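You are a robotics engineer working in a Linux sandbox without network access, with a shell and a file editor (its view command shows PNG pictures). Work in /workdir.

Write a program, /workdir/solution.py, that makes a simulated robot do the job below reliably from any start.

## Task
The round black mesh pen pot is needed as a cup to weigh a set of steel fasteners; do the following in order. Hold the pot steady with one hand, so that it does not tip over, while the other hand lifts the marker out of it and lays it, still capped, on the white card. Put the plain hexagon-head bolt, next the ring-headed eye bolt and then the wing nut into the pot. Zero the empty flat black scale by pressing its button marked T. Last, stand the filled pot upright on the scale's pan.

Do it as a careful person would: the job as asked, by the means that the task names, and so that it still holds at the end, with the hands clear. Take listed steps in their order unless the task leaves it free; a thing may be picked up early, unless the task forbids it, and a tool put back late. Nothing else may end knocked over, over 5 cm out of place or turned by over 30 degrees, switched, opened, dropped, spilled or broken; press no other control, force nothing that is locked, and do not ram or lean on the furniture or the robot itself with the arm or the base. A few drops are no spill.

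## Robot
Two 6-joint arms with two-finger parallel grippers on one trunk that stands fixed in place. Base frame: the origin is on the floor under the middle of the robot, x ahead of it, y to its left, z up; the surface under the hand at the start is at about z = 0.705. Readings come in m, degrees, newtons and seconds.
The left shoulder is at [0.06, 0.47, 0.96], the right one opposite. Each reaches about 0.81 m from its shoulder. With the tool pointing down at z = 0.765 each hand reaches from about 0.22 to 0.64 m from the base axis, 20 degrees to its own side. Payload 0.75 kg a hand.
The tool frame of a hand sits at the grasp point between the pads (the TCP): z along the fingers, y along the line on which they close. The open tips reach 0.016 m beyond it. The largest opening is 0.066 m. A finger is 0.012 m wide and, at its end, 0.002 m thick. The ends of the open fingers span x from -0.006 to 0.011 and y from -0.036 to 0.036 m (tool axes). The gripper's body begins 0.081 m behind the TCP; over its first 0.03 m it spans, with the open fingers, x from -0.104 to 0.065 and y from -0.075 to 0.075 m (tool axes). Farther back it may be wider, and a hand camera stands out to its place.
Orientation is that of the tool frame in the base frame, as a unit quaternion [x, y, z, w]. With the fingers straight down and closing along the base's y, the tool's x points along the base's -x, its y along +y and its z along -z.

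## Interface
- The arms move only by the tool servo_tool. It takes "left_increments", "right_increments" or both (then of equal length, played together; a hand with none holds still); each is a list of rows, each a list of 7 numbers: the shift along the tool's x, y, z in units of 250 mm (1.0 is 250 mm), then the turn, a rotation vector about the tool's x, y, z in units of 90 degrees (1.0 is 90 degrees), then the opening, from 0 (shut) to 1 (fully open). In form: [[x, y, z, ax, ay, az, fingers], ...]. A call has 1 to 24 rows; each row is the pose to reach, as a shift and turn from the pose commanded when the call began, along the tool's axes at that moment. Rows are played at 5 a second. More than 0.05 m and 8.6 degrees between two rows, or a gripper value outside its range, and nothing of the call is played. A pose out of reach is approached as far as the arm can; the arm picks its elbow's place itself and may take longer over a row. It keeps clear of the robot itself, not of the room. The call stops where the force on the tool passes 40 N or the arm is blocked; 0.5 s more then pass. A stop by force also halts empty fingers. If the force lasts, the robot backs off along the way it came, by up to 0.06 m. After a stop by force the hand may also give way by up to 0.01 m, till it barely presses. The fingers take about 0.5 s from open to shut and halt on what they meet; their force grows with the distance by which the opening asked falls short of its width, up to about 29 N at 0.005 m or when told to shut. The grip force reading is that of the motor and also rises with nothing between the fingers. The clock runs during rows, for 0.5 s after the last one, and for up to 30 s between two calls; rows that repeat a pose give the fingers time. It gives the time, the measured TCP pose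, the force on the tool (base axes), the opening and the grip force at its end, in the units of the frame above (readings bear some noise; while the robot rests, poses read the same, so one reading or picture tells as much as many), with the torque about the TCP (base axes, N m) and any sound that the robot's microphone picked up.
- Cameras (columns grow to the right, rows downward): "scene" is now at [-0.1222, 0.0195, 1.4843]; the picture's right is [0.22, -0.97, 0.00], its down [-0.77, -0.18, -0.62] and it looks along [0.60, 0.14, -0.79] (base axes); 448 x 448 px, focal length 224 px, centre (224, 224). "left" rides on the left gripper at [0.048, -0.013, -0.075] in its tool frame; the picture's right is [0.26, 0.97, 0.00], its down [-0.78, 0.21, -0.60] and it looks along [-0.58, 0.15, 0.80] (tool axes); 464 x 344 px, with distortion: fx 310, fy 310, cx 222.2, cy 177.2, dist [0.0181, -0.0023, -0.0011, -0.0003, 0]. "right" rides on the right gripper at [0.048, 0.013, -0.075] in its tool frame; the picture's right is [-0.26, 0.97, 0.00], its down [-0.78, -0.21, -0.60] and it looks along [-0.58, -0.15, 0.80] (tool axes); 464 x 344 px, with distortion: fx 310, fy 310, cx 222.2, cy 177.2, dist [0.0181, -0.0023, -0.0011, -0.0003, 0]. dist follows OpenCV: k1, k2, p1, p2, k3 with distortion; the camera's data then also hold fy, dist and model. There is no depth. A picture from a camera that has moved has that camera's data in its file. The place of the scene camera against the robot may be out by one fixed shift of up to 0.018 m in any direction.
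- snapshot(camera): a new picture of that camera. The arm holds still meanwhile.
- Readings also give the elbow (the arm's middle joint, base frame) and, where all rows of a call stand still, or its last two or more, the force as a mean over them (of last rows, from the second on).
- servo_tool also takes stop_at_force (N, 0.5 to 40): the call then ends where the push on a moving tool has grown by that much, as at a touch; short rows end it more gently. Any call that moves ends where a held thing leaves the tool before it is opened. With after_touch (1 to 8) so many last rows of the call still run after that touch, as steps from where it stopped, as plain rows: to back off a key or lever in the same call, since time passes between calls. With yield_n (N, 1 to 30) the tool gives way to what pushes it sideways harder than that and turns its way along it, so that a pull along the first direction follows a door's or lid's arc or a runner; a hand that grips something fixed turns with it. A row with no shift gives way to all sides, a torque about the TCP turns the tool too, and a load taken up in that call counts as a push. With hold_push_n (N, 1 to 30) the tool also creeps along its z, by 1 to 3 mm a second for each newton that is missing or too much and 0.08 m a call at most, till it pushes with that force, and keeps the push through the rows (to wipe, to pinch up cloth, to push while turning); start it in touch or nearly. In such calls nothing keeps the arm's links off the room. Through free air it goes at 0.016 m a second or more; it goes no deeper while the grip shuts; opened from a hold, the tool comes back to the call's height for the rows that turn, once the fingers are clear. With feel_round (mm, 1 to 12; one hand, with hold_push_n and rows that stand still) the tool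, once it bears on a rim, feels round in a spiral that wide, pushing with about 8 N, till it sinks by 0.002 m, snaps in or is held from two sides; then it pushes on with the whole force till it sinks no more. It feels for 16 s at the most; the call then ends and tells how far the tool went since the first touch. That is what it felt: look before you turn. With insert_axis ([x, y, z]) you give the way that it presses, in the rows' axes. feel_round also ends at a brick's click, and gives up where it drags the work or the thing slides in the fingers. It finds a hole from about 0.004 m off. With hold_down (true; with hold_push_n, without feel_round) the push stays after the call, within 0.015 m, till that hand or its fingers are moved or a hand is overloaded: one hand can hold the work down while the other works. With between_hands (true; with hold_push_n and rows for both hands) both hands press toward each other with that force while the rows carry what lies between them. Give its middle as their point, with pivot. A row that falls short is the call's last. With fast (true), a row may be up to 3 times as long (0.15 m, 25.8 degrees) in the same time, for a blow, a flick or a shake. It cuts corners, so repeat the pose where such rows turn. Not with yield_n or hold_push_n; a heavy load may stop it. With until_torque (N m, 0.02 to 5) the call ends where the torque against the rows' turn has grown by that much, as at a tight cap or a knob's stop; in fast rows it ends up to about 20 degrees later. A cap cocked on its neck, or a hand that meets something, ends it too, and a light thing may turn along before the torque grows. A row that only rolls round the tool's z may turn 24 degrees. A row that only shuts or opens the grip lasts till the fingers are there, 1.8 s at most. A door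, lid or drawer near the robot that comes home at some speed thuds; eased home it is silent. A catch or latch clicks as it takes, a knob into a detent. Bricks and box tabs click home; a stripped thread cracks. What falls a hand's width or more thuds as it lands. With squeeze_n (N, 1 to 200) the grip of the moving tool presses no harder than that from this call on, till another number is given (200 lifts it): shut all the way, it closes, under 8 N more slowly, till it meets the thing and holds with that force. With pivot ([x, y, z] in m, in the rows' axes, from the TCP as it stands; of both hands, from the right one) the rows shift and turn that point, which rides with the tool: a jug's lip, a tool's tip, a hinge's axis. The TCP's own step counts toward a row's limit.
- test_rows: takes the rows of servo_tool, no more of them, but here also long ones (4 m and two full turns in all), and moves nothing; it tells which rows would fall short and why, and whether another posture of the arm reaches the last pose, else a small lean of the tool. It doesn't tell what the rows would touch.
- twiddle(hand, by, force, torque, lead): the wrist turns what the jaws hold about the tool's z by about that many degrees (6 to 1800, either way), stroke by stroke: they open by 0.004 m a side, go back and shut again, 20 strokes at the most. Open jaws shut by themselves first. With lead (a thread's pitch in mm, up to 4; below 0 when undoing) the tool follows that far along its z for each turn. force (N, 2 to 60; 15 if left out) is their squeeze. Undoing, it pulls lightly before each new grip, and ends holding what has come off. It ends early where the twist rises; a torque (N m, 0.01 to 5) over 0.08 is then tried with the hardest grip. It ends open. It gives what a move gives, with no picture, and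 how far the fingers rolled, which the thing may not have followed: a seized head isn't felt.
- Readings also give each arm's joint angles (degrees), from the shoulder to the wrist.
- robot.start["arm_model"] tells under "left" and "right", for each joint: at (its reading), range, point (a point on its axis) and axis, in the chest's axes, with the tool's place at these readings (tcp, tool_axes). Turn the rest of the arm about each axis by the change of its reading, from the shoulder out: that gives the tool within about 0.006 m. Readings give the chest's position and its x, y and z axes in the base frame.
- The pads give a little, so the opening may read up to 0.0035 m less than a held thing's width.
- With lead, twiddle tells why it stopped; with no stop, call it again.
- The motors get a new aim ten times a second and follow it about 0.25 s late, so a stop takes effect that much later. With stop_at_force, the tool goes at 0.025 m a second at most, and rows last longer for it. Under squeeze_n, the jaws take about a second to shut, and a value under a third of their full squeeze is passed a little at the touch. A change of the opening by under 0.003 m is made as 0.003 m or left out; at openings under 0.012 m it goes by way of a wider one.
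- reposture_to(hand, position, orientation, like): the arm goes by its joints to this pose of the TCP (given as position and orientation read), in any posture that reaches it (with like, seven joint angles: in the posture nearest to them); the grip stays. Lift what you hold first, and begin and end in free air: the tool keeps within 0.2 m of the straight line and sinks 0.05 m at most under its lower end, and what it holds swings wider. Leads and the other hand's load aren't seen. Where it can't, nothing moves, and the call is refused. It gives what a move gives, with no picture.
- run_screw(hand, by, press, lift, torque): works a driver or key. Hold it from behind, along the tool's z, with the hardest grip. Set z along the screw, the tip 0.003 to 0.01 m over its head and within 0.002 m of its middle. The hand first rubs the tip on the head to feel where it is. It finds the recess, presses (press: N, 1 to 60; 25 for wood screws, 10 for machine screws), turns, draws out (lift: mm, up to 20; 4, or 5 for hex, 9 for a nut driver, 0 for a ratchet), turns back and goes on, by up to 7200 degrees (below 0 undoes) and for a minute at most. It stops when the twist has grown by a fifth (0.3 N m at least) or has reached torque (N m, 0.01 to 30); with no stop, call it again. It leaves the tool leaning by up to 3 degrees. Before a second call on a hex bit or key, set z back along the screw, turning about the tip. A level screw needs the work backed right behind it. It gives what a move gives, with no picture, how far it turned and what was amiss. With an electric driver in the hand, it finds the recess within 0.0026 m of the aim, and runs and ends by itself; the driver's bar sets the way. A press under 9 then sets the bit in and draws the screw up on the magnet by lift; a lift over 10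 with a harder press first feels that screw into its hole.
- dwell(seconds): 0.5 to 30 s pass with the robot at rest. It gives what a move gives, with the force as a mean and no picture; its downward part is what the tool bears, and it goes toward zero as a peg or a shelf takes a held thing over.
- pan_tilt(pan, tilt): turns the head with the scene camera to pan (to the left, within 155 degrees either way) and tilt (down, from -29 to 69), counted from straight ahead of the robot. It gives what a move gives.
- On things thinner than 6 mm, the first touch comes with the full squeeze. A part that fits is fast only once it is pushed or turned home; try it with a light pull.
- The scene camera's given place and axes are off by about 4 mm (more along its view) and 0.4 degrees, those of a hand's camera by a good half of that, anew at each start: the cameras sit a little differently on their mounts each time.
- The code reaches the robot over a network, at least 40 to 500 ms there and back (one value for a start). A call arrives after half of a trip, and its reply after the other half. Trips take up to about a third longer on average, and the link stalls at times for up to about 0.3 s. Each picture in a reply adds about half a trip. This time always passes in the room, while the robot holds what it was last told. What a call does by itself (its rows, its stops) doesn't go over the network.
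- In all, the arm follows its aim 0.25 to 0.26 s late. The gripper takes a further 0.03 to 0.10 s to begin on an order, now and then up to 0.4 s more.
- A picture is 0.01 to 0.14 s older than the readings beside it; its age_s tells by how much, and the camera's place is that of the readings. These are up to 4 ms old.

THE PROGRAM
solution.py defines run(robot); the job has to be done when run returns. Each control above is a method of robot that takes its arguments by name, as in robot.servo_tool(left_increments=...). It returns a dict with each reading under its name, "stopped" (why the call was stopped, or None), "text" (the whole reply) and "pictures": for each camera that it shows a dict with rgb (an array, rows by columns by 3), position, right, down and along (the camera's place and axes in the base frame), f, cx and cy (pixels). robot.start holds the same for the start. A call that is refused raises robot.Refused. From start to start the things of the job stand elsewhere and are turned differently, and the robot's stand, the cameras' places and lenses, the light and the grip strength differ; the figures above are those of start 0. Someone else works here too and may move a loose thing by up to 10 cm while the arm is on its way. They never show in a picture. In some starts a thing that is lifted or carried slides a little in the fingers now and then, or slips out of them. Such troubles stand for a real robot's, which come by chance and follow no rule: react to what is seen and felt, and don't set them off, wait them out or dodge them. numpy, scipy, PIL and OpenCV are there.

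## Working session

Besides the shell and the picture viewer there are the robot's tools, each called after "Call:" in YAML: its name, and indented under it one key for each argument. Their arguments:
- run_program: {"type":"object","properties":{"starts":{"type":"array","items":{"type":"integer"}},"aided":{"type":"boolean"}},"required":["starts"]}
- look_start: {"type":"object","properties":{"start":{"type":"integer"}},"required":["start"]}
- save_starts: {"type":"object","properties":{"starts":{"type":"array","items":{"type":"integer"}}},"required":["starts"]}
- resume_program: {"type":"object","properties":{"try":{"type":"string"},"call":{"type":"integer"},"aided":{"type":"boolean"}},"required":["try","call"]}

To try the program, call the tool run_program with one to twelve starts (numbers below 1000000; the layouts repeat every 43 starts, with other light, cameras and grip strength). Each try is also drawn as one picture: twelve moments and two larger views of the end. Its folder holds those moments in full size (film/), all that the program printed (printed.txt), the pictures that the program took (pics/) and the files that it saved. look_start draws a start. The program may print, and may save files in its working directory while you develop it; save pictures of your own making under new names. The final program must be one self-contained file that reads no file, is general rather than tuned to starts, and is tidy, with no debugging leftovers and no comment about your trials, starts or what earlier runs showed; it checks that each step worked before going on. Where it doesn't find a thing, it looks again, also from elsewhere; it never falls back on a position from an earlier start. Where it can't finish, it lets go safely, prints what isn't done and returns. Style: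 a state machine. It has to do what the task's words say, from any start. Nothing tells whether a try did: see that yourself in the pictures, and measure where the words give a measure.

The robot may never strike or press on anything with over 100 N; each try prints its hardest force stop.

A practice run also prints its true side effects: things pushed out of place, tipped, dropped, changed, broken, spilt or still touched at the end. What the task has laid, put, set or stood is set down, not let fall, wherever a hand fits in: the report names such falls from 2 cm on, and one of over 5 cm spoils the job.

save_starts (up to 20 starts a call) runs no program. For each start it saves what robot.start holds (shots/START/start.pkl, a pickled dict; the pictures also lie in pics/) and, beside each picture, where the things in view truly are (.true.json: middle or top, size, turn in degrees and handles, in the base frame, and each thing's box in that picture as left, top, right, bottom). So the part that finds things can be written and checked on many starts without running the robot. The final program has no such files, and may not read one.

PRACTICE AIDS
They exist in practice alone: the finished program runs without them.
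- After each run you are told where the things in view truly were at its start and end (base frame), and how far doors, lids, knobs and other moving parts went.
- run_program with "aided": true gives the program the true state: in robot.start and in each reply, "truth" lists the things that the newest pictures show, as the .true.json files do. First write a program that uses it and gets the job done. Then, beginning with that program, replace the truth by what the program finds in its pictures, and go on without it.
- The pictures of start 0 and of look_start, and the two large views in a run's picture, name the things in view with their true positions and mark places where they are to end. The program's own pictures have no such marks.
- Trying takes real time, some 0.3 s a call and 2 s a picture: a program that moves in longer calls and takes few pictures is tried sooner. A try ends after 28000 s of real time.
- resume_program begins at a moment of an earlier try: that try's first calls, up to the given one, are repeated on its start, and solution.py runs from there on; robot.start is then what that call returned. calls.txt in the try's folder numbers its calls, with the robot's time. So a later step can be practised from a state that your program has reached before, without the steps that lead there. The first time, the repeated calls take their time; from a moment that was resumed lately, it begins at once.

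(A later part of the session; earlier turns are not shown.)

Call:
run_program:
  starts: [0]
  aided: true

```text
start 0: the program ran to its end; ended at 37 s after 35 calls; force stops 0; side effects: none; picture: runs/005_start0/film.png
truly, at the start (base frame, m): pen pot middle [0.45, 0.05, 0.754], turned -90.0 degrees; marker middle [0.439, 0.05, 0.768], turned -180.0 degrees; test card middle [0.244, 0.064, 0.706], turned -74.0 degrees; bolt middle [0.324, -0.207, 0.714], turned 158.0 degrees; eye bolt middle [0.39, -0.109, 0.709], turned 131.0 degrees; wing nut middle [0.51, 0.132, 0.715], turned -87.0 degrees; parts scale tare button middle [0.334, 0.225, 0.724], slid to -0.0 (shut 0.0, open 0.002); parts scale pan top [0.438, 0.28, 0.723], turned -90.0 degrees; marker cap middle [0.419, 0.05, 0.816], turned -180.0 degrees; parts scale middle [0.42, 0.28, 0.714], turned -90.0 degrees; scanner power key middle [0.498, -0.211, 0.775], slid to -0.0 (shut 0.0, open 0.002); scanner scan key middle [0.538, -0.211, 0.775], slid to -0.0 (shut 0.0, open 0.002)
truly, at the end (base frame, m): pen pot middle [0.45, 0.05, 0.754], turned -90.0 degrees; marker middle [0.439, 0.05, 0.768], turned -180.0 degrees; test card middle [0.244, 0.064, 0.706], turned -74.0 degrees; bolt middle [0.324, -0.207, 0.714], turned 158.0 degrees; eye bolt middle [0.39, -0.109, 0.709], turned 131.0 degrees; wing nut middle [0.51, 0.132, 0.715], turned -87.0 degrees; parts scale tare button middle [0.328, 0.22, 0.724], slid to -0.0 (shut 0.0, open 0.002); parts scale pan top [0.432, 0.275, 0.723], turned -90.0 degrees; parts scale middle [0.414, 0.275, 0.714], turned -90.0 degrees; marker cap middle [0.419, 0.05, 0.816], turned -180.0 degrees; scanner power key middle [0.498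, -0.211, 0.775], slid to -0.0 (shut 0.0, open 0.002); scanner scan key middle [0.538, -0.211, 0.775], slid to -0.0 (shut 0.0, open 0.002); red scanner panel middle [0.62, -0.251, 0.755], turned -90.0 degrees; laptop middle [0.714, 0.468, 0.725], turned -87.0 degrees
truly, parts that move: parts scale tare button slides from 0 (shut) to 2 (open) mm: -0 at the start, -0 to -0 on the way, -0 at the end; scanner power key slides from 0 (shut) to 2 (open) mm: -0 at the start, -0 to -0 on the way, -0 at the end; scanner scan key slides from 0 (shut) to 2 (open) mm: -0 at the start, -0 to -0 on the way, -0 at the end; battery latch turns from 0 (shut) to 90 (open) degrees: 0 at the start, 0 to 0 on the way, 0 at the end; laptop enter key slides from 0 (shut) to 2 (open) mm: -0 at the start, -0 to -0 on the way, -0 at the end; laptop space key slides from 0 (shut) to 2 (open) mm: -0 at the start, -0 to -0 on the way, -0 at the end
4, 2.7] w 0.0659 q [47.8, 20.5, 0.0, 88.3, 0.0, 70.8, -41.9] pics [] t 8.9
left cmd [0.36 0.14 0.92] err mm [-0.1 -0.4  3.7] rot [-0.2 -0.4  0.2] F [-2.6, 1.3, 2.3] w 0.0 q [47.8, 20.5, 0.0, 88.3, -0.2, 70.8, -41.9] pics [] t 11.0
left cmd [0.36 0.14 0.92] err mm [ 0.1 -0.2  3.2] rot [-0.1 -0.4  0.2] F [-2.5, 1.5, 3.1] w 0.0199 q [47.8, 20.5, 0.0, 88.3, -0.3, 70.8, -41.9] pics [] t 12.9
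left cmd [0.36 0.14 0.92] err mm [-0.3 -0.5  3.1] rot [-0.2 -0.3 -0. ] F [-3.0, 3.8, 0.2] w 0.0402 q [47.8, 20.5, 0.0, 88.3, -0.1, 70.8, -42.2] pics [] t 14.9
right cmd [ 0.33 -0.2   0.98] err mm [-2.7  0.7 -7.5] rot [-0.3  1.1  0.2] F [-2.4, -2.9, -8.5] w 0.0659 q [45.0, 6.8, 0.0, 98.4, 0.6, 75.9, -0.4] pics [] t 17.7
left cmd [0.36 0.14 0.92] err mm [ 0.  -0.1  2.9] rot [-0.1 -0.3 -0. ] F [-9.9, 10.2, -3.1] w 0.0659 q [47.8, 20.6, 0.0, 88.3, -0.1, 70.9, 2.8] pics [] t 17.7
left cmd [0.43 0.09 0.9 ] err mm [-1.1 -2.4  1.6] rot [-0.2 -0.3 -0.1] F [-20.0, 20.3, -2.8] w 0.0659 q [46.0, 48.8, 0.0, 43.8, 0.1, 96.9, 0.9] pics [] t 19.1
left cmd [0.43 0.07 0.9 ] err mm [ 2.4 11.8  2.4] rot [-6.9 -6.9 -0.1] F [-5.0, 5.8, 1.6] w 0.0659 q [46.1, 64.6, 0.0, 13.8, 0.3, 116.8, 1.1] pics [] t 20.2
left cmd [0.36 0.26 0.85] err mm [  6.1   3.2 -36.1] rot [-6.1 -5.4 -0.1] F [11.9, -9.2, -5.1] w 0.0659 q [35.3, 28.3, 0.0, 101.2, -2.5, 67.2, -8.5] pics [] t 22.6
left cmd [0.334 0.225 0.76 ] err mm [ 23.4  -7.9 -19.1] rot [-7.3 -7.3 -0.2] F [4.9, -1.0, 9.3] w 0.0 q [39.9, 29.1, 0.0, 119.4, 2.6, 21.4, -7.7] pics [] t 24.3
left cmd [0.36 0.26 0.95] err mm [ -7.5  17.5 -38.9] rot [-6.1 -5.5 -0.1] F [-0.2, -1.7, -8.3] w 0.0659 q [32.1, 0.7, 0.0, 119.4, 2.8, 52.1, -14.5] pics [] t 26.5
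right cmd [0.42 0.02 0.88] err mm [-0.6 -2.5  1.8] rot [ 0.1  0.2 -0.1] F [-17.0, -24.5, -2.0] w 0.0659 q [53.7, 51.6, 0.0, 42.4, -0.5, 76.1, 3.8] pics [] t 29.2
right cmd [ 0.35 -0.15  0.88] err mm [ -1.5   3.2 -10.1] rot [-0.4  1.   0.2] F [14.4, 16.8, -4.1] w 0.0659 q [48.3, 36.3, 0.0, 75.3, -0.2, 89.4, -2.0] pics [] t 31.4
right cmd [ 0.324 -0.207  0.76 ] err mm [-3.7  0.8 -5.6] rot [-0.4  0.9  0.1] F [10.4, 11.9, -9.6] w 0.0659 q [45.2, 28.5, 0.0, 114.9, 0.6, 37.6, -5.4] pics [] t 33.2
right cmd [ 0.39  -0.109  0.76 ] err mm [-0.3 -0.   4.5] rot [0.4 0.  0.1] F [-12.4, -15.1, 3.1] w 0.0659 q [47.5, 42.3, 0.0, 84.0, 0.4, 53.4, -2.9] pics [] t 34.9
right cmd [ 0.3   -0.109  0.95 ] err mm [  0.1  -3.  -13.7] rot [-1.3  1.1  0.1] F [1.7, 0.3, -8.9] w 0.0659 q [56.1, 18.3, 0.0, 89.3, 0.2, 74.1, 5.9] pics [] t 37.3
```

```bash
cd /workdir; ls runs/005_start0 runs/005_start0/pics | head -70 | tr '\n' ' '; head -c 5000 runs/005_start0/printed.txt; head -c 1500 runs/005_start0/calls.txt
```

```text
runs/005_start0: calls.txt film film.png log.pkl pics printed.txt solution.py  runs/005_start0/pics: 000_left.json 000_left.png 000_right.json 000_right.png 000_scene.json 000_scene.png 002_left.json 002_left.png 005_right.json 005_right.png 006_scene.json 006_scene.png 008_right.json 008_right.png 009_scene.json 009_scene.png 011_right.json 011_right.png 012_left.json 012_left.png 014_right.json 014_right.png 015_left.json 015_left.png 018_left.json 018_left.png 021_left.json 021_left.png 024_left.json 024_left.png 026_left.json 026_left.png 028_left.json 028_left.png 032_right.json 032_right.png 034_right.json 034_right.png 037_right.json 037_right.png 039_right.json 039_right.png left cmd [0.36 0.14 0.92] err mm [-1.1 -0.9  5.6] rot [-0.3 -0.3 -0.1] F [-2.1, 0.4, 5.5] w 0.0659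 q [47.9, 20.3, 0.0, 88.2, 0.0, 71.1, 47.7] pics [] t 1.6
right cmd [ 0.33 -0.12  0.98] err mm [ 0.7  1.  -8. ] rot [-0.9  0.8  0.1] F [12.2, 18.0, 3.0] w 0.0659 q [52.3, 18.6, 0.0, 81.7, 0.1, 80.9, 52.1] pics [] t 1.6
clock: 1.6
left_position: [0.3589, 0.1391, 0.9256]
left_orientation: [0.001, 1.0, -0.003, 0.003]
left_ft_force: [-2.1, 0.4, 5.5]
left_moment: [0.25, 0.35, 0.07]
left_width: 0.0659
left_gripper_force: 0.0
left_joint angles: [47.9, 20.3, 0.0, 88.2, 0.0, 71.1, 47.7]
left_elbow: [0.1669, 0.351, 1.221]
right_position: [0.3307, -0.119, 0.972]
right_orientation: [-0.001, 1.0, -0.008, -0.007]
right_ft_force: [12.2, 18.0, 3.0]
right_moment: [-0.39, 0.17, -0.05]
right_width: 0.0659
right_gripper_force: 0.1
right_joint angles: [52.3, 18.6, 0.0, 81.7, 0.1, 80.9, 52.1]
right_elbow: [0.1531, -0.3501, 1.2251]
left joints allow a turn about the tool's z of: [220.0, -120.0]
right joints allow a turn about the tool's z of: [120.0, -220.0]
chest position: [-0.0001, 0.0001, 0.96]
chest axes: [[1.0, 0.0, 0.0], [0.0, 1.0, 0.0], [0.0, 0.0, 1.0]]
head pan, tilt: [12.9, 52.0]
{'stopped': None, 'clock': 1.6, 'left_position': [0.3589, 0.1391, 0.9256], 'left_orientation': [0.001, 1.0, -0.003, 0.003], 'left_ft_force': [-2.1, 0.4, 5.5], 'left_moment': [0.25, 0.35, 0.07], 'left_width': 0.0659, 'left_gripper_force': 0.0, 'left_joint angles': [47.9, 20.3, 0.0, 88.2, 0.0, 71.1, 47.7], 'left_elbow': [0.1669, 0.351, 1.221], 'right_position': [0.3307, -0.119, 0.972], 'right_orientation': [-0.001, 1.0, -0.008, -0.007], 'right_ft_force': [12.2, 18.0, 3.0], 'right_moment': [-0.39, 0.17, -0.05], 'right_width': 0.0659, 'right_gripper_force': 0.1, 'right_joint angles': [52.3, 18.6, 0.0, 81.7, 0.1, 80.9, 52.1], 'right_elbow': [0.1531, -0.3501, 1.2251], "left joints allow a turn about the tool's z of":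 [220.0, -120.0], "right joints allow a turn about the tool's z of": [120.0, -220.0], 'chest position': [-0.0001, 0.0001, 0.96], 'chest axes': [[1.0, 0.0, 0.0], [0.0, 1.0, 0.0], [0.0, 0.0, 1.0]], 'head pan, tilt': [12.9, 52.0], 'truth': [{'name': 'pen pot', 'centre': [0.45, 0.05, 0.754], 'size': [0.08, 0.08, 0.098], 'yaw': -90.0, 'tilt': 0, 'foot_top_z': [0.705, 0.803]}, {'name': 'marker', 'centre': [0.439, 0.05, 0.768], 'size': [0.018, 0.018, 0.122], 'yaw': -180.0, 'tilt': 24, 'foot_top_z': [0.709, 0.828]}, {'name': 'test card', 'centre': [0.244, 0.064, 0.706], 'size': [0.127, 0.076, 0.002], 'yaw': -74.0, 'tilt': 0, 'foot_top_z': [0.705, 0.707]}, {'name': 'bolt', 'centre': [0.324, -0.207, 0.714], 'size': [0.058, 0.02, 0.017], 'yaw': 158.0, 'tilt': 0, 'foot_top_z': [0.705, 0.722]}, {'name': 'eye bolt', 'centre': [0.39, -0.109, 0.709], 'size': [0.085, 0.032, 0.008], 'yaw': 131.0, 'tilt': 0, 'foot_top_z': [0.705, 0.713]}, {'name': 'wing nut', 'centre': [0.51, 0.132, 0.715], 'size': [0.038, 0.012, 0.019], 'yaw': -87.0, 'tilt': 0, 'foot_top_z': [0.705, 0.724]}, {'name': 'parts scale tare button', 'centre': [0.334, 0.225, 0.724], 'handles': [[0.334, 0.225, 0.726]], 'moves': 'slides', 'axis': [0.0, 0.0, -1.0], 'now': -0.0, 'shut_open': [0.0, 0.002]}, {'name': 'parts scale pan', 'top': [0.438, 0.28, 0.723], 'size': [0.146, 0.14], 'yaw': -90.0}, {'name': 'marker cap', 'centre': [0.419, 0.05, 0.816], 'size': [0.02, 0.018, 0.045], 'yaw': -180.0, 'tilt': 24, 'foot_top_z': [0.791, 0.841]}, {'name': 'parts scale', 'centre': [0.42, 0.28, 0.714], 'size': [0.17, 0.22, 0.018], 'yaw': -90.0, 'tilt': 0, 'foot_top_z': [0.705, 0.723]}, {'name': 'scanner power key', 'centre': [0.498, -0.211, 0.775], 'handles': [[0.498, -0.211, 0.776]], 'moves': 'slides', 'axis': [0.0, 0.0, -1.0], 'now': -0.0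, 'shut_open': [0.0, 0.002]}, {'name': 'scanner scan key', 'centre': [0.538, -0.211, 0.775], 'handles': [[0.538, -0.211, 0.776]], 'moves': 'slides', 'axis': [0.0, 0.0, -1.0], 'now': -0.0, 'shut_open': [0.0, 0.002]}, {'name': 'red scanner panel', 'centre': [0.62, -0.251, 0.755], 'size': [0.241, 0.32, 0.1], 'yaw': -90.0, 'tilt': 0, 'foot_top_z': [0.705, 0.804]}, {'name': 'battery latch', 'centre': [0.705, -0.206, 0.811], 'handles': [[0.711, -0.206, 0.815]], 'moves': 'turns', 'axis': [0.0, 0.0, -1.0], 'pivot': [0.672, -0.206, 0.804], 'now': 0.0, 'shut_open': [0.0, 90.0]}, {'name': 'battery pack', 'centre': [0.725, -0.206, 0.789], 'size': [0.038, 0.084, 0.03], 'yaw': -90.0, 'tilt': 0, 'foot_top_z': [0.774, 0.804]}]}
taken
['stopped', 'text', 'taken', 'truth', 'pictures']
right cmd [ 0.36 -0.04  0.9 ] err mm [-3.3 -0.5  4. ] rot [ 0.5 -0.3  0.1] F [-11.7, -8.1, 3.2] w 0.0659 q [42.0, 22.6, 0.0, 107.7, 81.4, 37.7, -112.4] pics [] t 5.4
left cmd [0.36 0.14 0.92] err mm [-0.5 -0.8  4. ] rot [-0.3 -0.3  0.3] F [-2.1, 1.4, 2.7] w 0.0659 q [47.8, 20.5, 0.0, 88.3, 0.0, 70.8, -41.9] pics [] t 8.9
left cmd [0.36 0.14 0.92] err mm [-0.1 -0.4  3.7] rot [-0.2 -0.4  0.2] F [-2.6, 1.3, 2.3] w 0.0 q [47.8, 20.5, 0.0, 88.3, -0.2, 70.8, -41.9] pics [] t 11.0
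left cmd [0.36 0.14 0.92] err mm [ 0.1 -0.1 1.6 s servo_tool
2 1.6 s snapshot
3 5.4 s servo_tool
4 5.5 s snapshot
5 5.5 s snapshot
6 8.9 s servo_tool
7 9.0 s snapshot
8 9.0 s snapshot
9 11.0 s servo_tool
10 11.1 s snapshot
11 11.2 s snapshot
12 12.9 s servo_tool
13 13.0 s snapshot
14 13.1 s snapshot
15 14.9 s servo_tool
16 14.9 s snapshot
17 17.7 s servo_tool
18 19.1 s servo_tool
19 19.1 s snapshot
20 20.2 s servo_tool
21 20.2 s snapshot
22 22.6 s servo_tool
23 22.7 s snapshot
24 24.3 s servo_tool
25 24.3 s snapshot
26 26.5 s servo_tool
27 29.2 s servo_tool
28 29.2 s snapshot
29 31.4 s servo_tool
30 31.4 s snapshot
31 33.2 s servo_tool
32 33.3 s snapshot
33 34.9 s servo_tool
34 34.9 s snapshot
35 37.3 s servo_tool
```

View /workdir/runs/005_start0/film.png

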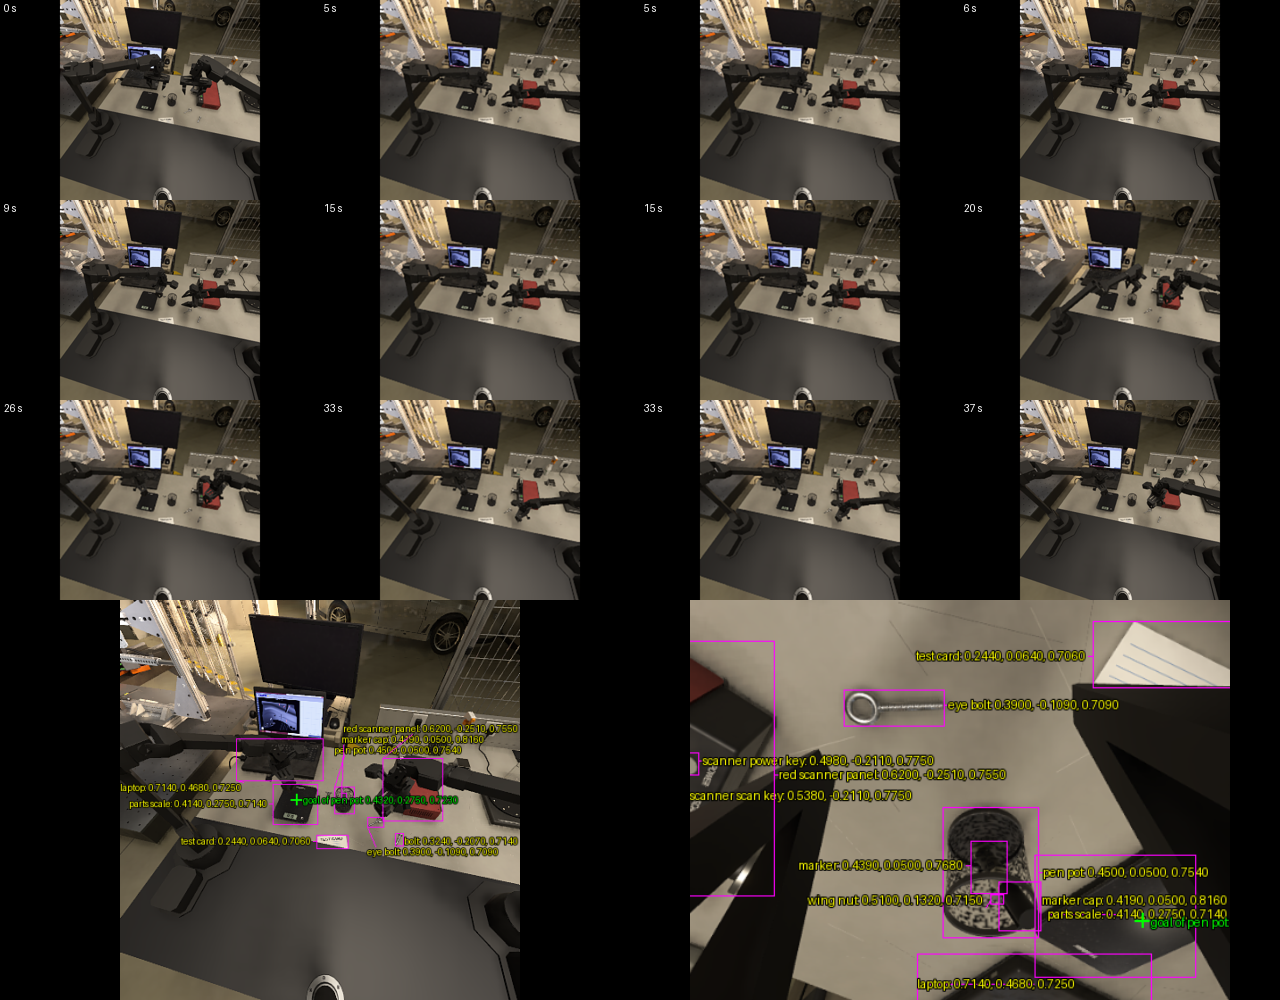

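```bash
cd /workdir; cat > dev/sheet.py <<'E'
import cv2,sys,numpy as np,os,glob
out=sys.argv[1]; n=int(sys.argv[2]); g=float(sys.argv[3]); k=float(sys.argv[4]); fs=sys.argv[5:]
ims=[]
for f in fs:
    im=cv2.imread(f)
    im=((im/255.)**g*255).astype('uint8')
    if im.shape[:2]!=(344,464):
        s=min(344/im.shape[0],464/im.shape[1]); im=cv2.resize(im,None,fx=s,fy=s,interpolation=cv2.INTER_AREA)
        c=np.zeros((344,464,3),'uint8'); c[:im.shape[0],:im.shape[1]]=im; im=c
    if k!=1: im=cv2.resize(im,None,fx=k,fy=k,interpolation=cv2.INTER_CUBIC if k>1 else cv2.INTER_AREA)
    cv2.putText(im,os.path.basename(f)[:-4],(5,14),0,0.5,(0,255,255),1)
    ims.append(im)
while len(ims)%n: ims.append(ims[0]*0)
cv2.imwrite(out,np.vstack([np.hstack(ims[i:i+n]) for i in range(0,len(ims),n)]))
E
python3 - <<'E'
import pickle
L=pickle.load(open('/workdir/runs/005_start0/log.pkl','rb'))
for i in (20,):
    print(i,L[i][1]['text'],L[i][1]['stopped'],[k for k in L[i][1]])
E
cd runs/005_start0/pics; python3 ../../../dev/sheet.py ../../../dev/s.png 4 0.6 1 005_right.png 008_right.png 011_right.png 014_right.png 012_left.png 015_left.png 018_left.png 002_left.png 021_left.png 024_left.png 026_left.png 028_left.png 032_right.png 034_right.png 037_right.png 039_right.png
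```

```text
20 clock: 20.2
left_position: [0.4324, 0.0818, 0.9024]
left_orientation: [0.38, 0.915, 0.051, -0.122]
left_ft_force: [-5.0, 5.8, 1.6]
left_moment: [-0.27, -0.3, -0.01]
left_width: 0.0659
left_gripper_force: 0.1
left_joint angles: [46.1, 64.6, 0.0, 13.8, 0.3, 116.8, 1.1]
left_elbow: [0.266, 0.2559, 1.035]
left hand out of reach, approached as far as the arm can: row 2 (row 2: the arm is stretched; short by 0.006 m and 4.0 degrees)
right_position: [0.328, -0.199, 0.9736]
right_orientation: [-0.384, 0.923, 0.001, -0.009]
right_ft_force: [-0.2, -0.4, -8.5]
right_moment: [0.25, -0.16, 0.01]
right_width: 0.0659
right_gripper_force: 0.0
right_joint angles: [45.1, 6.8, 0.0, 98.2, 0.5, 75.9, -0.4]
right_elbow: [0.1269, -0.403, 1.251]
left joints allow a turn about the tool's z of: [170.0, -170.0]
chest position: [-0.0001, 0.0001, 0.96]
chest axes: [[1.0, 0.0, 0.0], [0.0, 1.0, 0.0], [0.0, 0.0, 1.0]]
head pan, tilt: [12.9, 52.0] None ['stopped', 'text', 'clock', 'left_position', 'left_orientation', 'left_ft_force', 'left_moment', 'left_width', 'left_gripper_force', 'left_joint angles', 'left_elbow', 'left hand out of reach, approached as far as the arm can', 'right_position', 'right_orientation', 'right_ft_force', 'right_moment', 'right_width', 'right_gripper_force', 'right_joint angles', 'right_elbow', "left joints allow a turn about the tool's z of", 'chest position', 'chest axes', 'head pan, tilt', 'truth', 'pictures']
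```

View /workdir/dev/s.png

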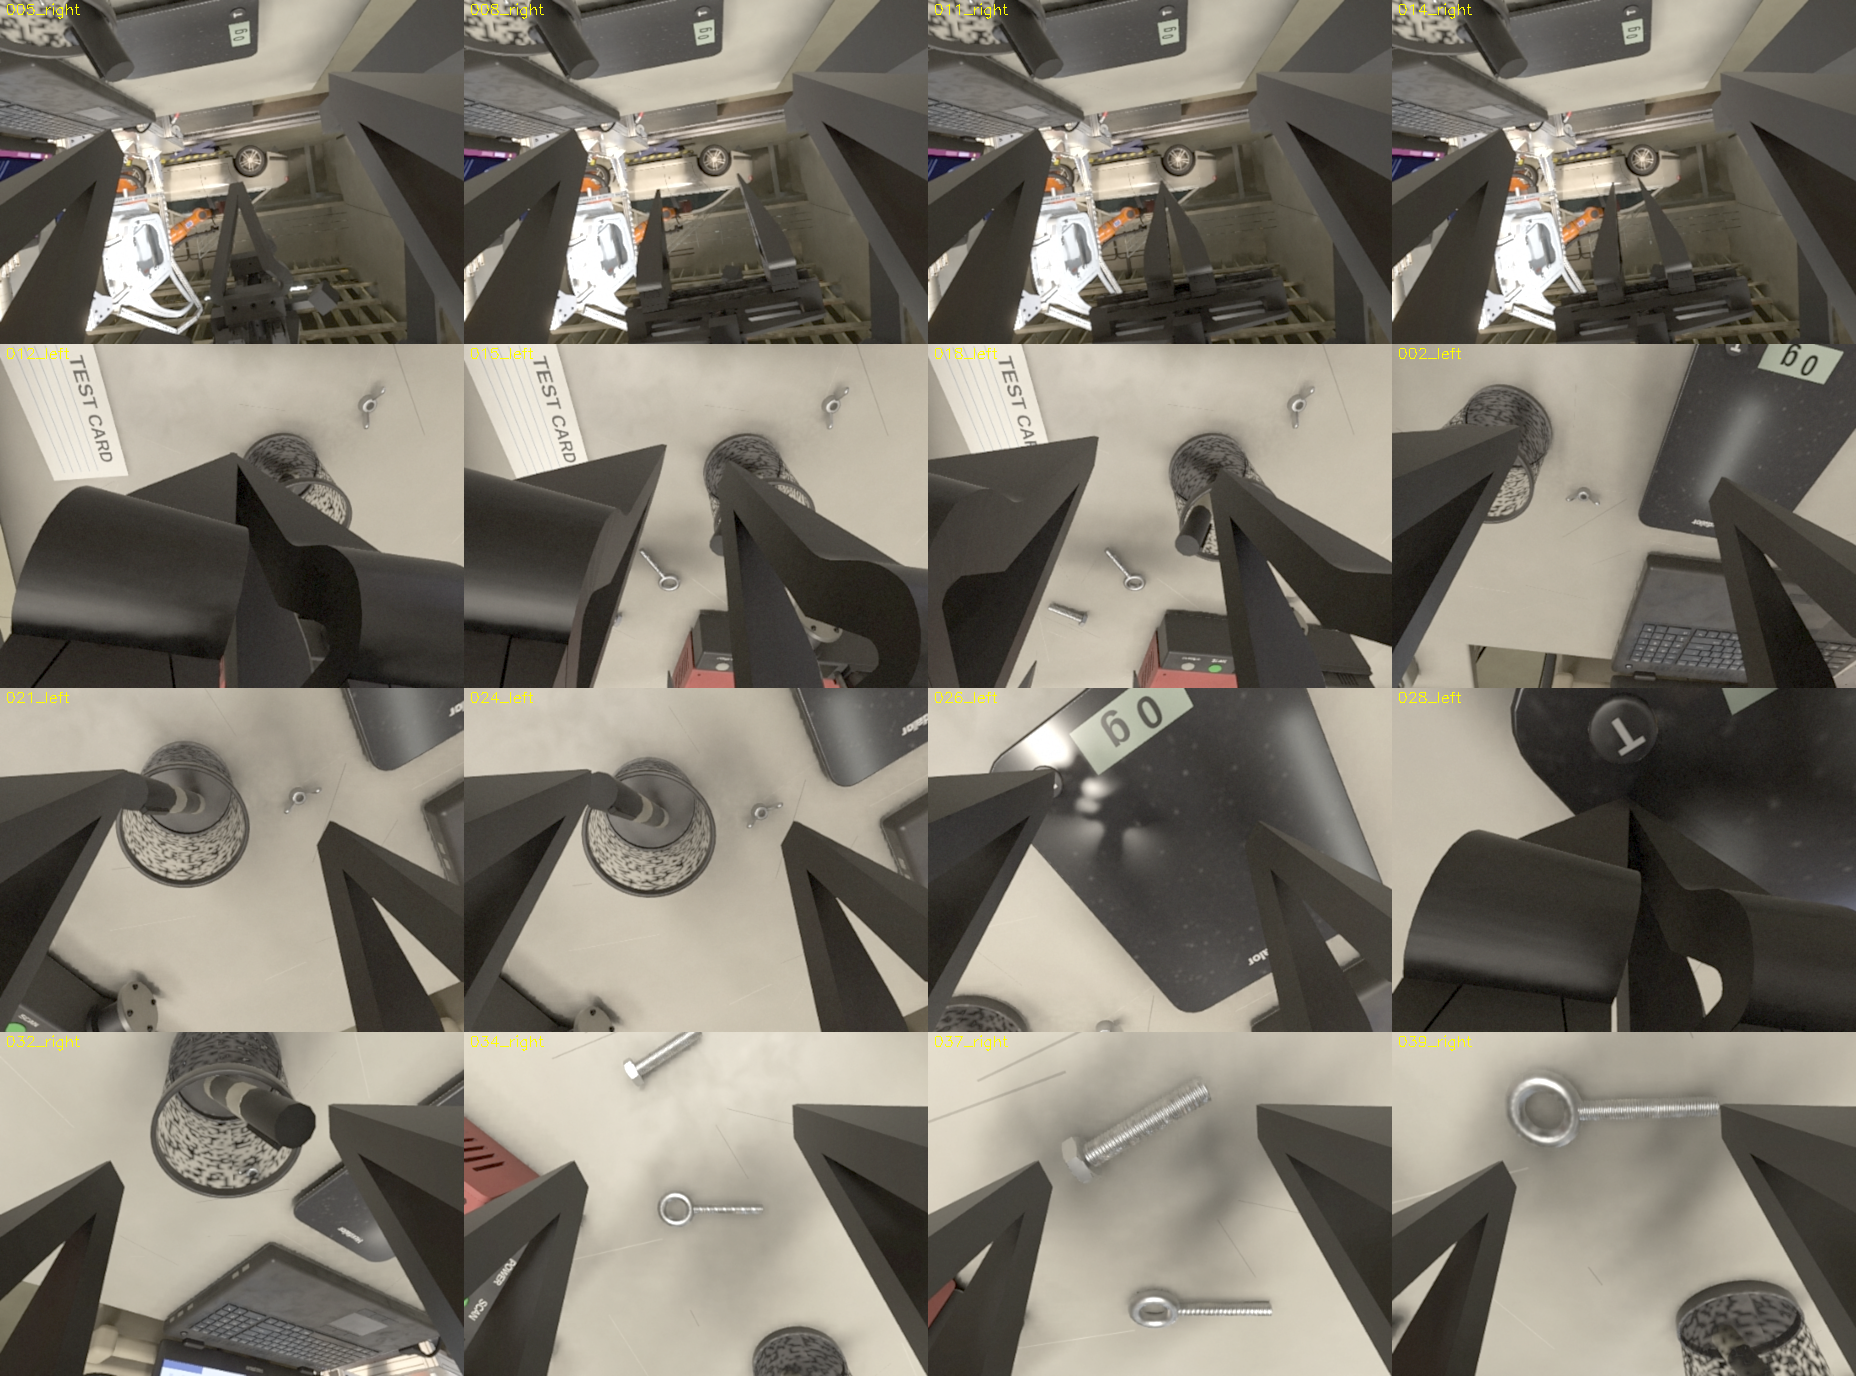

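```bash
cd /workdir; cat > dev/f1.py <<'E'
import pickle,numpy as np,cv2
from scipy.spatial.transform import Rotation as Rot
L=pickle.load(open('runs/005_start0/log.pkl','rb'))
def proj(p,P):
    R=np.array([p['right'],p['down'],p['along']]).T
    Q=(P-p['position'])@R
    K=np.array([[p['f'],0,p['cx']],[0,p['fy'],p['cy']],[0,0,1]])
    return cv2.projectPoints(Q.reshape(-1,3),np.zeros(3),np.zeros(3),K,p['dist'])[0].reshape(P.shape[:-1]+(2,))
ims=[]
for i,ax in [(4,0),(7,1),(10,1)]:
    p=L[i][1]['pictures']['right'];r=L[i-1][1]
    t=np.array(r['left_position']);R=Rot.from_quat(r['left_orientation']).as_matrix()
    a,z=np.meshgrid(np.arange(-0.1,0.1,0.00033),np.arange(-0.15,0.04,0.00033))
    P=np.zeros(a.shape+(3,));P[...,ax]=a;P[...,2]=z
    if ax==0:P[...,1]=-0.036
    uv=proj(p,P@R.T+t).astype('f4')
    im=cv2.remap(p['rgb'][:,:,::-1],uv[...,0],uv[...,1],cv2.INTER_CUBIC)
    im=((im/255.)**0.45*255).astype('uint8')
    for v in np.arange(-0.1,0.1,0.02):
        c=int((v+0.1)/0.00033);cv2.line(im,(c,0),(c,2000),(0,200,200),1);cv2.putText(im,f'{v*1e3:.0f}',(c,12),0,0.4,(0,255,255))
    for v in np.arange(-0.14,0.04,0.02):
        c=int((v+0.15)/0.00033);cv2.line(im,(0,c),(2000,c),(0,200,200),1);cv2.putText(im,f'{v*1e3:.0f}',(0,c),0,0.4,(0,255,255))
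    ims.append(im)
cv2.imwrite('dev/s.png',np.hstack(ims))
E
python3 dev/f1.py
```

```text
(no output)
```

View /workdir/dev/s.png

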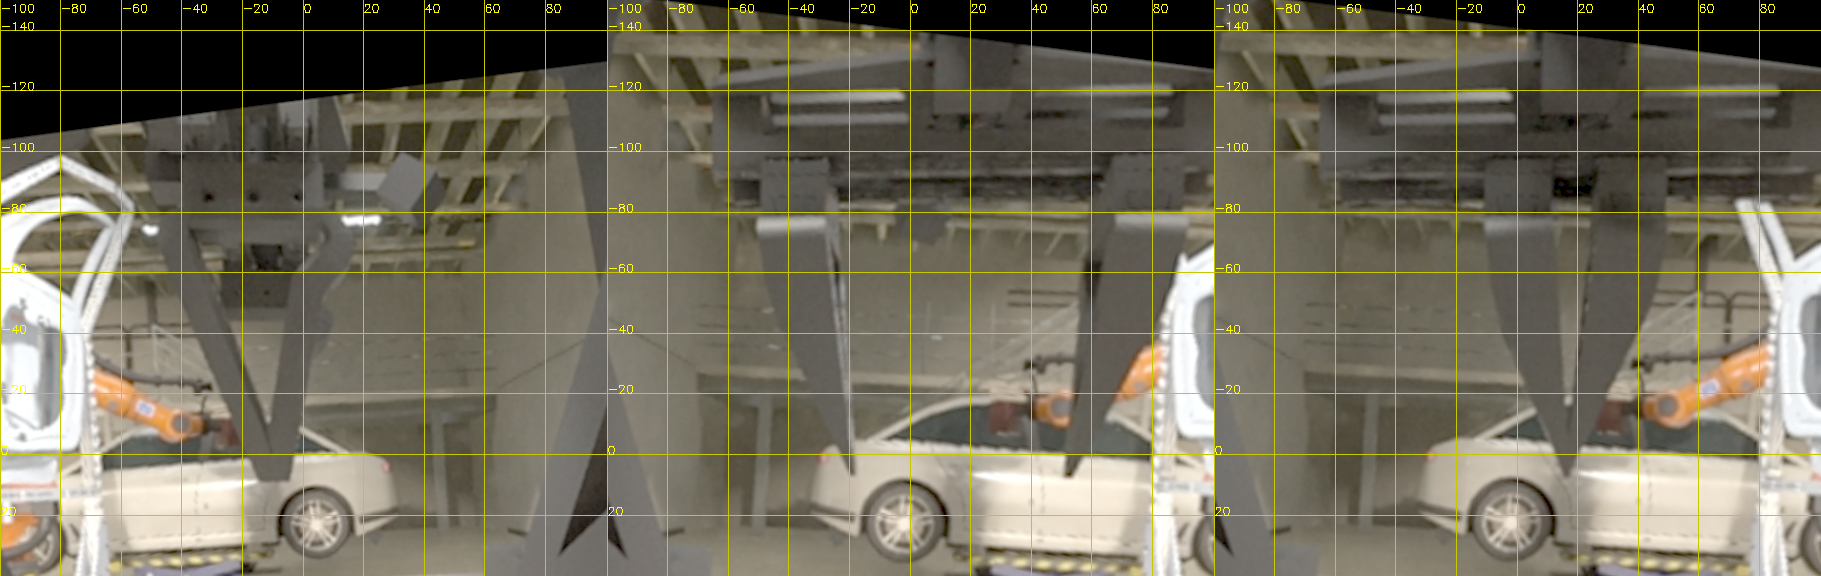

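```bash
cd /workdir; python3 - <<'E'
import pickle
L=pickle.load(open('/workdir/runs/005_start0/log.pkl','rb'))
r=L[19][1]
print(r['text'],r['taken']); 
for t in r['truth'][:4]:print(t)
print({k:v for k,v in r['pictures']['left'].items() if k!='rgb'})
import cv2
print(hasattr(cv2,'SIFT_create'),hasattr(cv2,'dnn'),hasattr(cv2,'ml'),hasattr(cv2,'ximgproc'))
from scipy.spatial.transform import Rotation as Rot
import numpy as np
np.set_printoptions(precision=4,suppress=True,linewidth=200)
for s in range(0,43,4):
    d=pickle.load(open(f'shots/{s}/start.pkl','rb'))
    for h in ['left','right']:
        p=d['pictures'][h];R=Rot.from_quat(d[h+'_orientation']).as_matrix()
        print(s,h,R.T@(p['position']-d[h+'_position']),R.T@p['along'],R.T@p['right'],p['f'],p['cx'],p['cy'],p['dist'])
    p=d['pictures']['scene'];print(p['position'],p['f'],p['cx'],p['cy'],d['head pan, tilt'],d['chest position'])
E
which gcc g++ cc; python3 -c "import mujoco" ; python3 -c "import matplotlib"; python3 -c "import torch"; python3 --version
```

```text
taken 
{'name': 'pen pot', 'centre': [0.45, 0.05, 0.754], 'size': [0.08, 0.08, 0.098], 'yaw': -90.0, 'tilt': 0, 'foot_top_z': [0.705, 0.803]}
{'name': 'marker', 'centre': [0.439, 0.05, 0.768], 'size': [0.018, 0.018, 0.122], 'yaw': -180.0, 'tilt': 24, 'foot_top_z': [0.709, 0.828]}
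{'name': 'test card', 'centre': [0.244, 0.064, 0.706], 'size': [0.127, 0.076, 0.002], 'yaw': -74.0, 'tilt': 0, 'foot_top_z': [0.705, 0.707]}
{'name': 'bolt', 'centre': [0.324, -0.207, 0.714], 'size': [0.058, 0.02, 0.017], 'yaw': 158.0, 'tilt': 0, 'foot_top_z': [0.705, 0.722]}
{'position': array([0.3955, 0.1024, 0.984 ]), 'right': array([0.5048, 0.8621, 0.0446]), 'down': array([ 0.7561, -0.4665,  0.459 ]), 'along': array([ 0.4165, -0.1981, -0.8873]), 'f': 310.0, 'cx': 222.2, 'cy': 177.2, 'fy': 310.0, 'dist': array([ 0.0181, -0.0023, -0.0011, -0.0003,  0.    ]), 'model': 'radial', 'age_s': 0.051}
True True True False
0 left [ 0.0478 -0.0126 -0.0752] [-0.5773  0.155   0.8017] [ 0.2579  0.9661 -0.001 ] 310.0 222.2 177.2 [ 0.0181 -0.0023 -0.0011 -0.0003  0.    ]
0 right [ 0.0487  0.0125 -0.0757] [-0.5764 -0.1507  0.8031] [-0.2542  0.9671 -0.0011] 310.0 222.2 177.2 [ 0.0181 -0.0023 -0.0011 -0.0003  0.    ]
[-0.1222  0.0195  1.4843] 223.5 224.0 224.0 [12.9, 52.0] [-0.0001, 0.0001, 0.96]
4 left [ 0.0478 -0.0128 -0.0756] [-0.5769  0.1507  0.8027] [0.2564 0.9665 0.0028] 310.0 222.2 177.2 [ 0.0181 -0.0023 -0.0011 -0.0003  0.    ]
4 right [ 0.0485  0.0134 -0.0759] [-0.5774 -0.1532  0.8019] [-0.2555  0.9668  0.0007] 310.0 222.2 177.2 [ 0.0181 -0.0023 -0.0011 -0.0003  0.    ]
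[-0.1345  0.0044  1.4697] 202.3 224.0 224.0 [3.5, 62.5] [-0.0, 0.0001, 0.9601]
8 left [ 0.0474 -0.0123 -0.0756] [-0.5771  0.1533  0.8021] [ 0.256   0.9667 -0.0005] 310.0 222.2 177.2 [ 0.0181 -0.0023 -0.0011 -0.0003  0.    ]
8 right [ 0.0473  0.0119 -0.0757] [-0.5772 -0.1522  0.8023] [-0.2543  0.9672  0.0005] 310.0 222.2 177.2 [ 0.0181 -0.0023 -0.0011 -0.0003  0.    ]
[-0.1255  0.0006  1.4781] 230.0 224.0 224.0 [0.4, 56.2] [-0.0001, -0.0001, 0.9599]
12 left [ 0.0476 -0.0125 -0.0756] [-0.5744  0.1541  0.8039] [ 0.2564  0.9666 -0.0021] 310.0 222.2 177.2 [ 0.0181 -0.0023 -0.0011 -0.0003  0.    ]
12 right [ 0.0471  0.0129 -0.0756] [-0.5755 -0.1512  0.8037] [-0.2554  0.9668 -0.0012] 310.0 222.2 177.2 [ 0.0181 -0.0023 -0.0011 -0.0003  0.    ]
[-0.127  -0.0272  1.4815] 196.1 224.0 224.0 [-18.8, 53.9] [0.0, 0.0, 0.96]
16 left [ 0.0481 -0.0123 -0.0754] [-0.5786  0.1536  0.8011] [ 0.2561  0.9666 -0.0003] 310.0 222.2 177.2 [ 0.0181 -0.0023 -0.0011 -0.0003  0.    ]
16 right [ 0.0474  0.0137 -0.0757] [-0.5787 -0.1514  0.8013] [-0.2543  0.9671 -0.0011] 310.0 222.2 177.2 [ 0.0181 -0.0023 -0.0011 -0.0003  0.    ]
[-0.1358  0.0002  1.4685] 187.7 224.0 224.0 [0.1, 63.4] [-0.0001, 0.0001, 0.96]
20 left [ 0.0471 -0.0128 -0.0757] [-0.5765  0.1528  0.8027] [ 0.2558  0.9667 -0.0003] 310.0 222.2 177.2 [ 0.0181 -0.0023 -0.0011 -0.0003  0.    ]
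20 right [ 0.0476  0.0116 -0.0753] [-0.5778 -0.1542  0.8015] [-0.2572  0.9664  0.0006] 310.0 222.2 177.2 [ 0.0181 -0.0023 -0.0011 -0.0003  0.    ]
[-0.1264  0.0193  1.4796] 174.1 224.0 224.0 [13.4, 55.2] [-0.0002, 0.0, 0.96]
24 left [ 0.0474 -0.0125 -0.0757] [-0.5765  0.1532  0.8026] [ 0.2562  0.9666 -0.0006] 310.0 222.2 177.2 [ 0.0181 -0.0023 -0.0011 -0.0003  0.    ]
24 right [ 0.0464  0.0118 -0.0757] [-0.5763 -0.153   0.8027] [-0.2552  0.9668  0.001 ] 310.0 222.2 177.2 [ 0.0181 -0.0023 -0.0011 -0.0003  0.    ]
[-0.13   -0.0099  1.4742] 189.6 224.0 224.0 [-7.3, 59.0] [-0.0001, -0.0001, 0.9601]
28 left [ 0.0479 -0.0128 -0.0755] [-0.5766  0.1537  0.8024] [ 0.2543  0.9671 -0.0026] 310.0 222.2 177.2 [ 0.0181 -0.0023 -0.0011 -0.0003  0.    ]
28 right [ 0.0487  0.0138 -0.0755] [-0.5761 -0.1524  0.8031] [-0.2575  0.9663 -0.0013] 310.0 222.2 177.2 [ 0.0181 -0.0023 -0.0011 -0.0003  0.    ]
[-0.1181  0.0031  1.4868] 218.9 224.0 224.0 [2.0, 50.4] [-0.0, 0.0001, 0.9601]
32 left [ 0.0473 -0.0129 -0.0754] [-0.5772  0.1537  0.8019] [ 0.2546  0.9671 -0.0021] 310.0 222.2 177.2 [ 0.0181 -0.0023 -0.0011 -0.0003  0.    ]
32 right [ 0.048   0.0115 -0.0757] [-0.5767 -0.1523  0.8026] [-0.2564  0.9666 -0.0007] 310.0 222.2 177.2 [ 0.0181 -0.0023 -0.0011 -0.0003  0.    ]
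[-0.1354 -0.0021  1.4688] 171.0 224.0 224.0 [-1.6, 63.2] [-0.0002, -0.0001, 0.96]
36 left [ 0.0481 -0.0123 -0.0753] [-0.577   0.1546  0.8019] [ 0.257   0.9663 -0.0013] 310.0 222.2 177.2 [ 0.0181 -0.0023 -0.0011 -0.0003  0.    ]
36 right [ 0.0476  0.0139 -0.0758] [-0.5773 -0.1519  0.8022] [-0.2555  0.9668 -0.0009] 310.0 222.2 177.2 [ 0.0181 -0.0023 -0.0011 -0.0003  0.    ]
[-0.1134  0.0022  1.4936] 181.5 224.0 224.0 [1.4, 46.2] [-0.0001, 0.0, 0.9599]
40 left [ 0.0477 -0.0122 -0.0753] [-0.5779  0.1498  0.8022] [0.2545 0.967  0.0027] 310.0 222.2 177.2 [ 0.0181 -0.0023 -0.0011 -0.0003  0.    ]
40 right [ 0.0467  0.0128 -0.0758] [-0.5781 -0.1534  0.8014] [-0.2557  0.9668  0.0006] 310.0 222.2 177.2 [ 0.0181 -0.0023 -0.0011 -0.0003  0.    ]
[-0.1232  0.0082  1.4811] 205.3 224.0 224.0 [5.5, 54.2] [-0.0, -0.0001, 0.96]
Python 3.13.15which: no gcc in (/usr/local/sbin:/usr/local/bin:/usr/sbin:/usr/bin:/sbin:/bin)
which: no g++ in (/usr/local/sbin:/usr/local/bin:/usr/sbin:/usr/bin:/sbin:/bin)
which: no cc in (/usr/local/sbin:/usr/local/bin:/usr/sbin:/usr/bin:/sbin:/bin)
Traceback (most recent call last):
  File "<string>", line 1, in <module>
    import matplotlib
ModuleNotFoundError: No module named 'matplotlib'
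Traceback (most recent call last):
  File "<string>", line 1, in <module>
    import torch
ModuleNotFoundError: No module named 'torch'
```

```bash
cd /workdir; cat > dev/kin.py <<'E'
import numpy as np
from scipy.spatial.transform import Rotation as Rot
J=[0,1,3,4,5,6]
def rotm(a,t):
    K=np.array([[0,-a[2],a[1]],[a[2],0,-a[0]],[-a[1],a[0],0]])
    return np.eye(3)+np.sin(t)*K+(1-np.cos(t))*K@K
class Kin:
    def __init__(s,start,h):
        m=start['arm_model'][h];c=np.array(start['chest position'])
        s.at=np.radians(m['at'])[J];s.pt=np.array(m['point'])[J]+c
        s.ax=np.array(m['axis'])[J];s.ax/=np.linalg.norm(s.ax,axis=1)[:,None]
        s.tcp=np.array(m['tcp'])+c;s.R=Rot.from_matrix(np.array(m['tool_axes']).T).as_matrix()
        s.lim=np.radians(m['range'])[J]
    def fk(s,q):
        R=np.eye(3);t=np.zeros(3);pts=[];axs=[]
        for i in range(6):
            pts.append(R@s.pt[i]+t);axs.append(R@s.ax[i])
            Ri=rotm(s.ax[i],q[i]-s.at[i]);t=t+R@(s.pt[i]-Ri@s.pt[i]);R=R@Ri
        return R@s.tcp+t,R@s.R,np.array(pts),np.array(axs)
    def ik(s,p,R,q):
        q=np.array(q,float)
        for it in range(60):
            p0,R0,pts,axs=s.fk(q)
            e=np.r_[p-p0,0.2*Rot.from_matrix(R@R0.T).as_rotvec()]
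            if np.linalg.norm(e)<2e-4:return q
            Jm=np.vstack([np.cross(axs,p0-pts).T,0.2*axs.T])
            dq=Jm.T@np.linalg.solve(Jm@Jm.T+1e-4*np.eye(6),e)
            q=np.clip(q+dq*min(1,0.4/np.abs(dq).max()),s.lim[:,0],s.lim[:,1])
        return None
E
python3 - <<'E'
import sys;sys.path.insert(0,'dev')
from kin import *
import pickle
np.set_printoptions(precision=2,suppress=True,linewidth=200)
L=pickle.load(open('/workdir/runs/005_start0/log.pkl','rb'))
for h in ['left','right']:
    k=Kin(L[0][1],h)
    for t,r,c in L[::3]:
        if t=='snap':continue
        p,R,pts,_=k.fk(np.radians(r[h+'_joint angles'])[J])
        print(h,(p-r[h+'_position'])*1e3,np.degrees(Rot.from_matrix(R@Rot.from_quat(r[h+'_orientation']).as_matrix().T).as_rotvec()))
    p,R,pts,ax=k.fk(np.zeros(6));print(np.round(p,4).tolist(),np.round(R,3).tolist(),np.round(pts,4).tolist(),np.round(ax,3).tolist())
E
```

```text
left [0.3  0.53 0.21] [ 0.01 -0.12  0.05]
left [-0.34 -0.2   0.32] [ 0.01  0.1  -0.04]
left [ 0.14  0.3  -0.25] [-0.01  0.06  0.02]
left [0.23 0.34 0.05] [0.03 0.   0.12]
left [0.28 0.36 0.55] [-0.07 -0.07  0.09]
left [0.19 0.22 0.65] [-0.11 -0.01  0.01]
left [ 0.17 -0.24  0.61] [-0.15 -0.07  0.05]
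left [-0.55  0.44 -0.07] [0.01 0.12 0.02]
left [-0.21 -0.26  0.1 ] [-0.03 -0.13 -0.03]
left [ 0.03 -0.06 -0.03] [ 0.    0.01 -0.09]
[0.1193, 0.4701, 1.7597] [[1.0, 0.001, -0.001], [-0.001, 1.0, -0.0], [0.001, 0.0, 1.0]] [[0.0599, 0.4701, 0.912], [0.0599, 0.4701, 0.96], [0.1194, 0.4701, 1.26], [0.1194, 0.4701, 1.4601], [0.1194, 0.4701, 1.56], [0.1194, 0.4702, 1.6647]] [[0.0, 0.0, -1.0], [0.0, 1.0, 0.0], [0.0, 1.0, 0.0], [-0.0, -0.0, -1.0], [-0.0, 1.0, -0.0], [-0.0, 0.0, -1.0]]
right [ 0.08  0.06 -0.18] [ 0.03  0.09 -0.03]
right [-0.18  0.16  0.03] [-0.06  0.01  0.05]
right [-0.07  0.24 -0.21] [-0.01  0.05  0.02]
right [0.46 0.05 0.28] [-0.01 -0.   -0.12]
right [-0.04  0.15  0.28] [-0.01 -0.   -0.12]
right [-0.24  0.05  0.28] [-0.01 -0.   -0.12]
right [-0.37  0.31 -0.11] [-0.05  0.03  0.15]
right [0.37 0.01 0.16] [-0.03 -0.01 -0.05]
right [ 0.49 -0.16  0.15] [-0.02 -0.    0.04]
right [-0.39  0.29 -0.04] [ 0.1  -0.03  0.06]
[0.1195, -0.4698, 1.7597] [[1.0, -0.001, -0.001], [0.001, 1.0, -0.0], [0.001, 0.0, 1.0]] [[0.0599, -0.4699, 0.9119], [0.0599, -0.4699, 0.96], [0.1195, -0.4699, 1.26], [0.1196, -0.4699, 1.46], [0.1196, -0.4699, 1.56], [0.1196, -0.4698, 1.6647]] [[0.0, 0.0, 1.0], [0.0, 1.0, 0.0], [0.0, 1.0, -0.0], [0.0, -0.0, 1.0], [0.0, 1.0, -0.0], [0.0, -0.0, 1.0]]
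```

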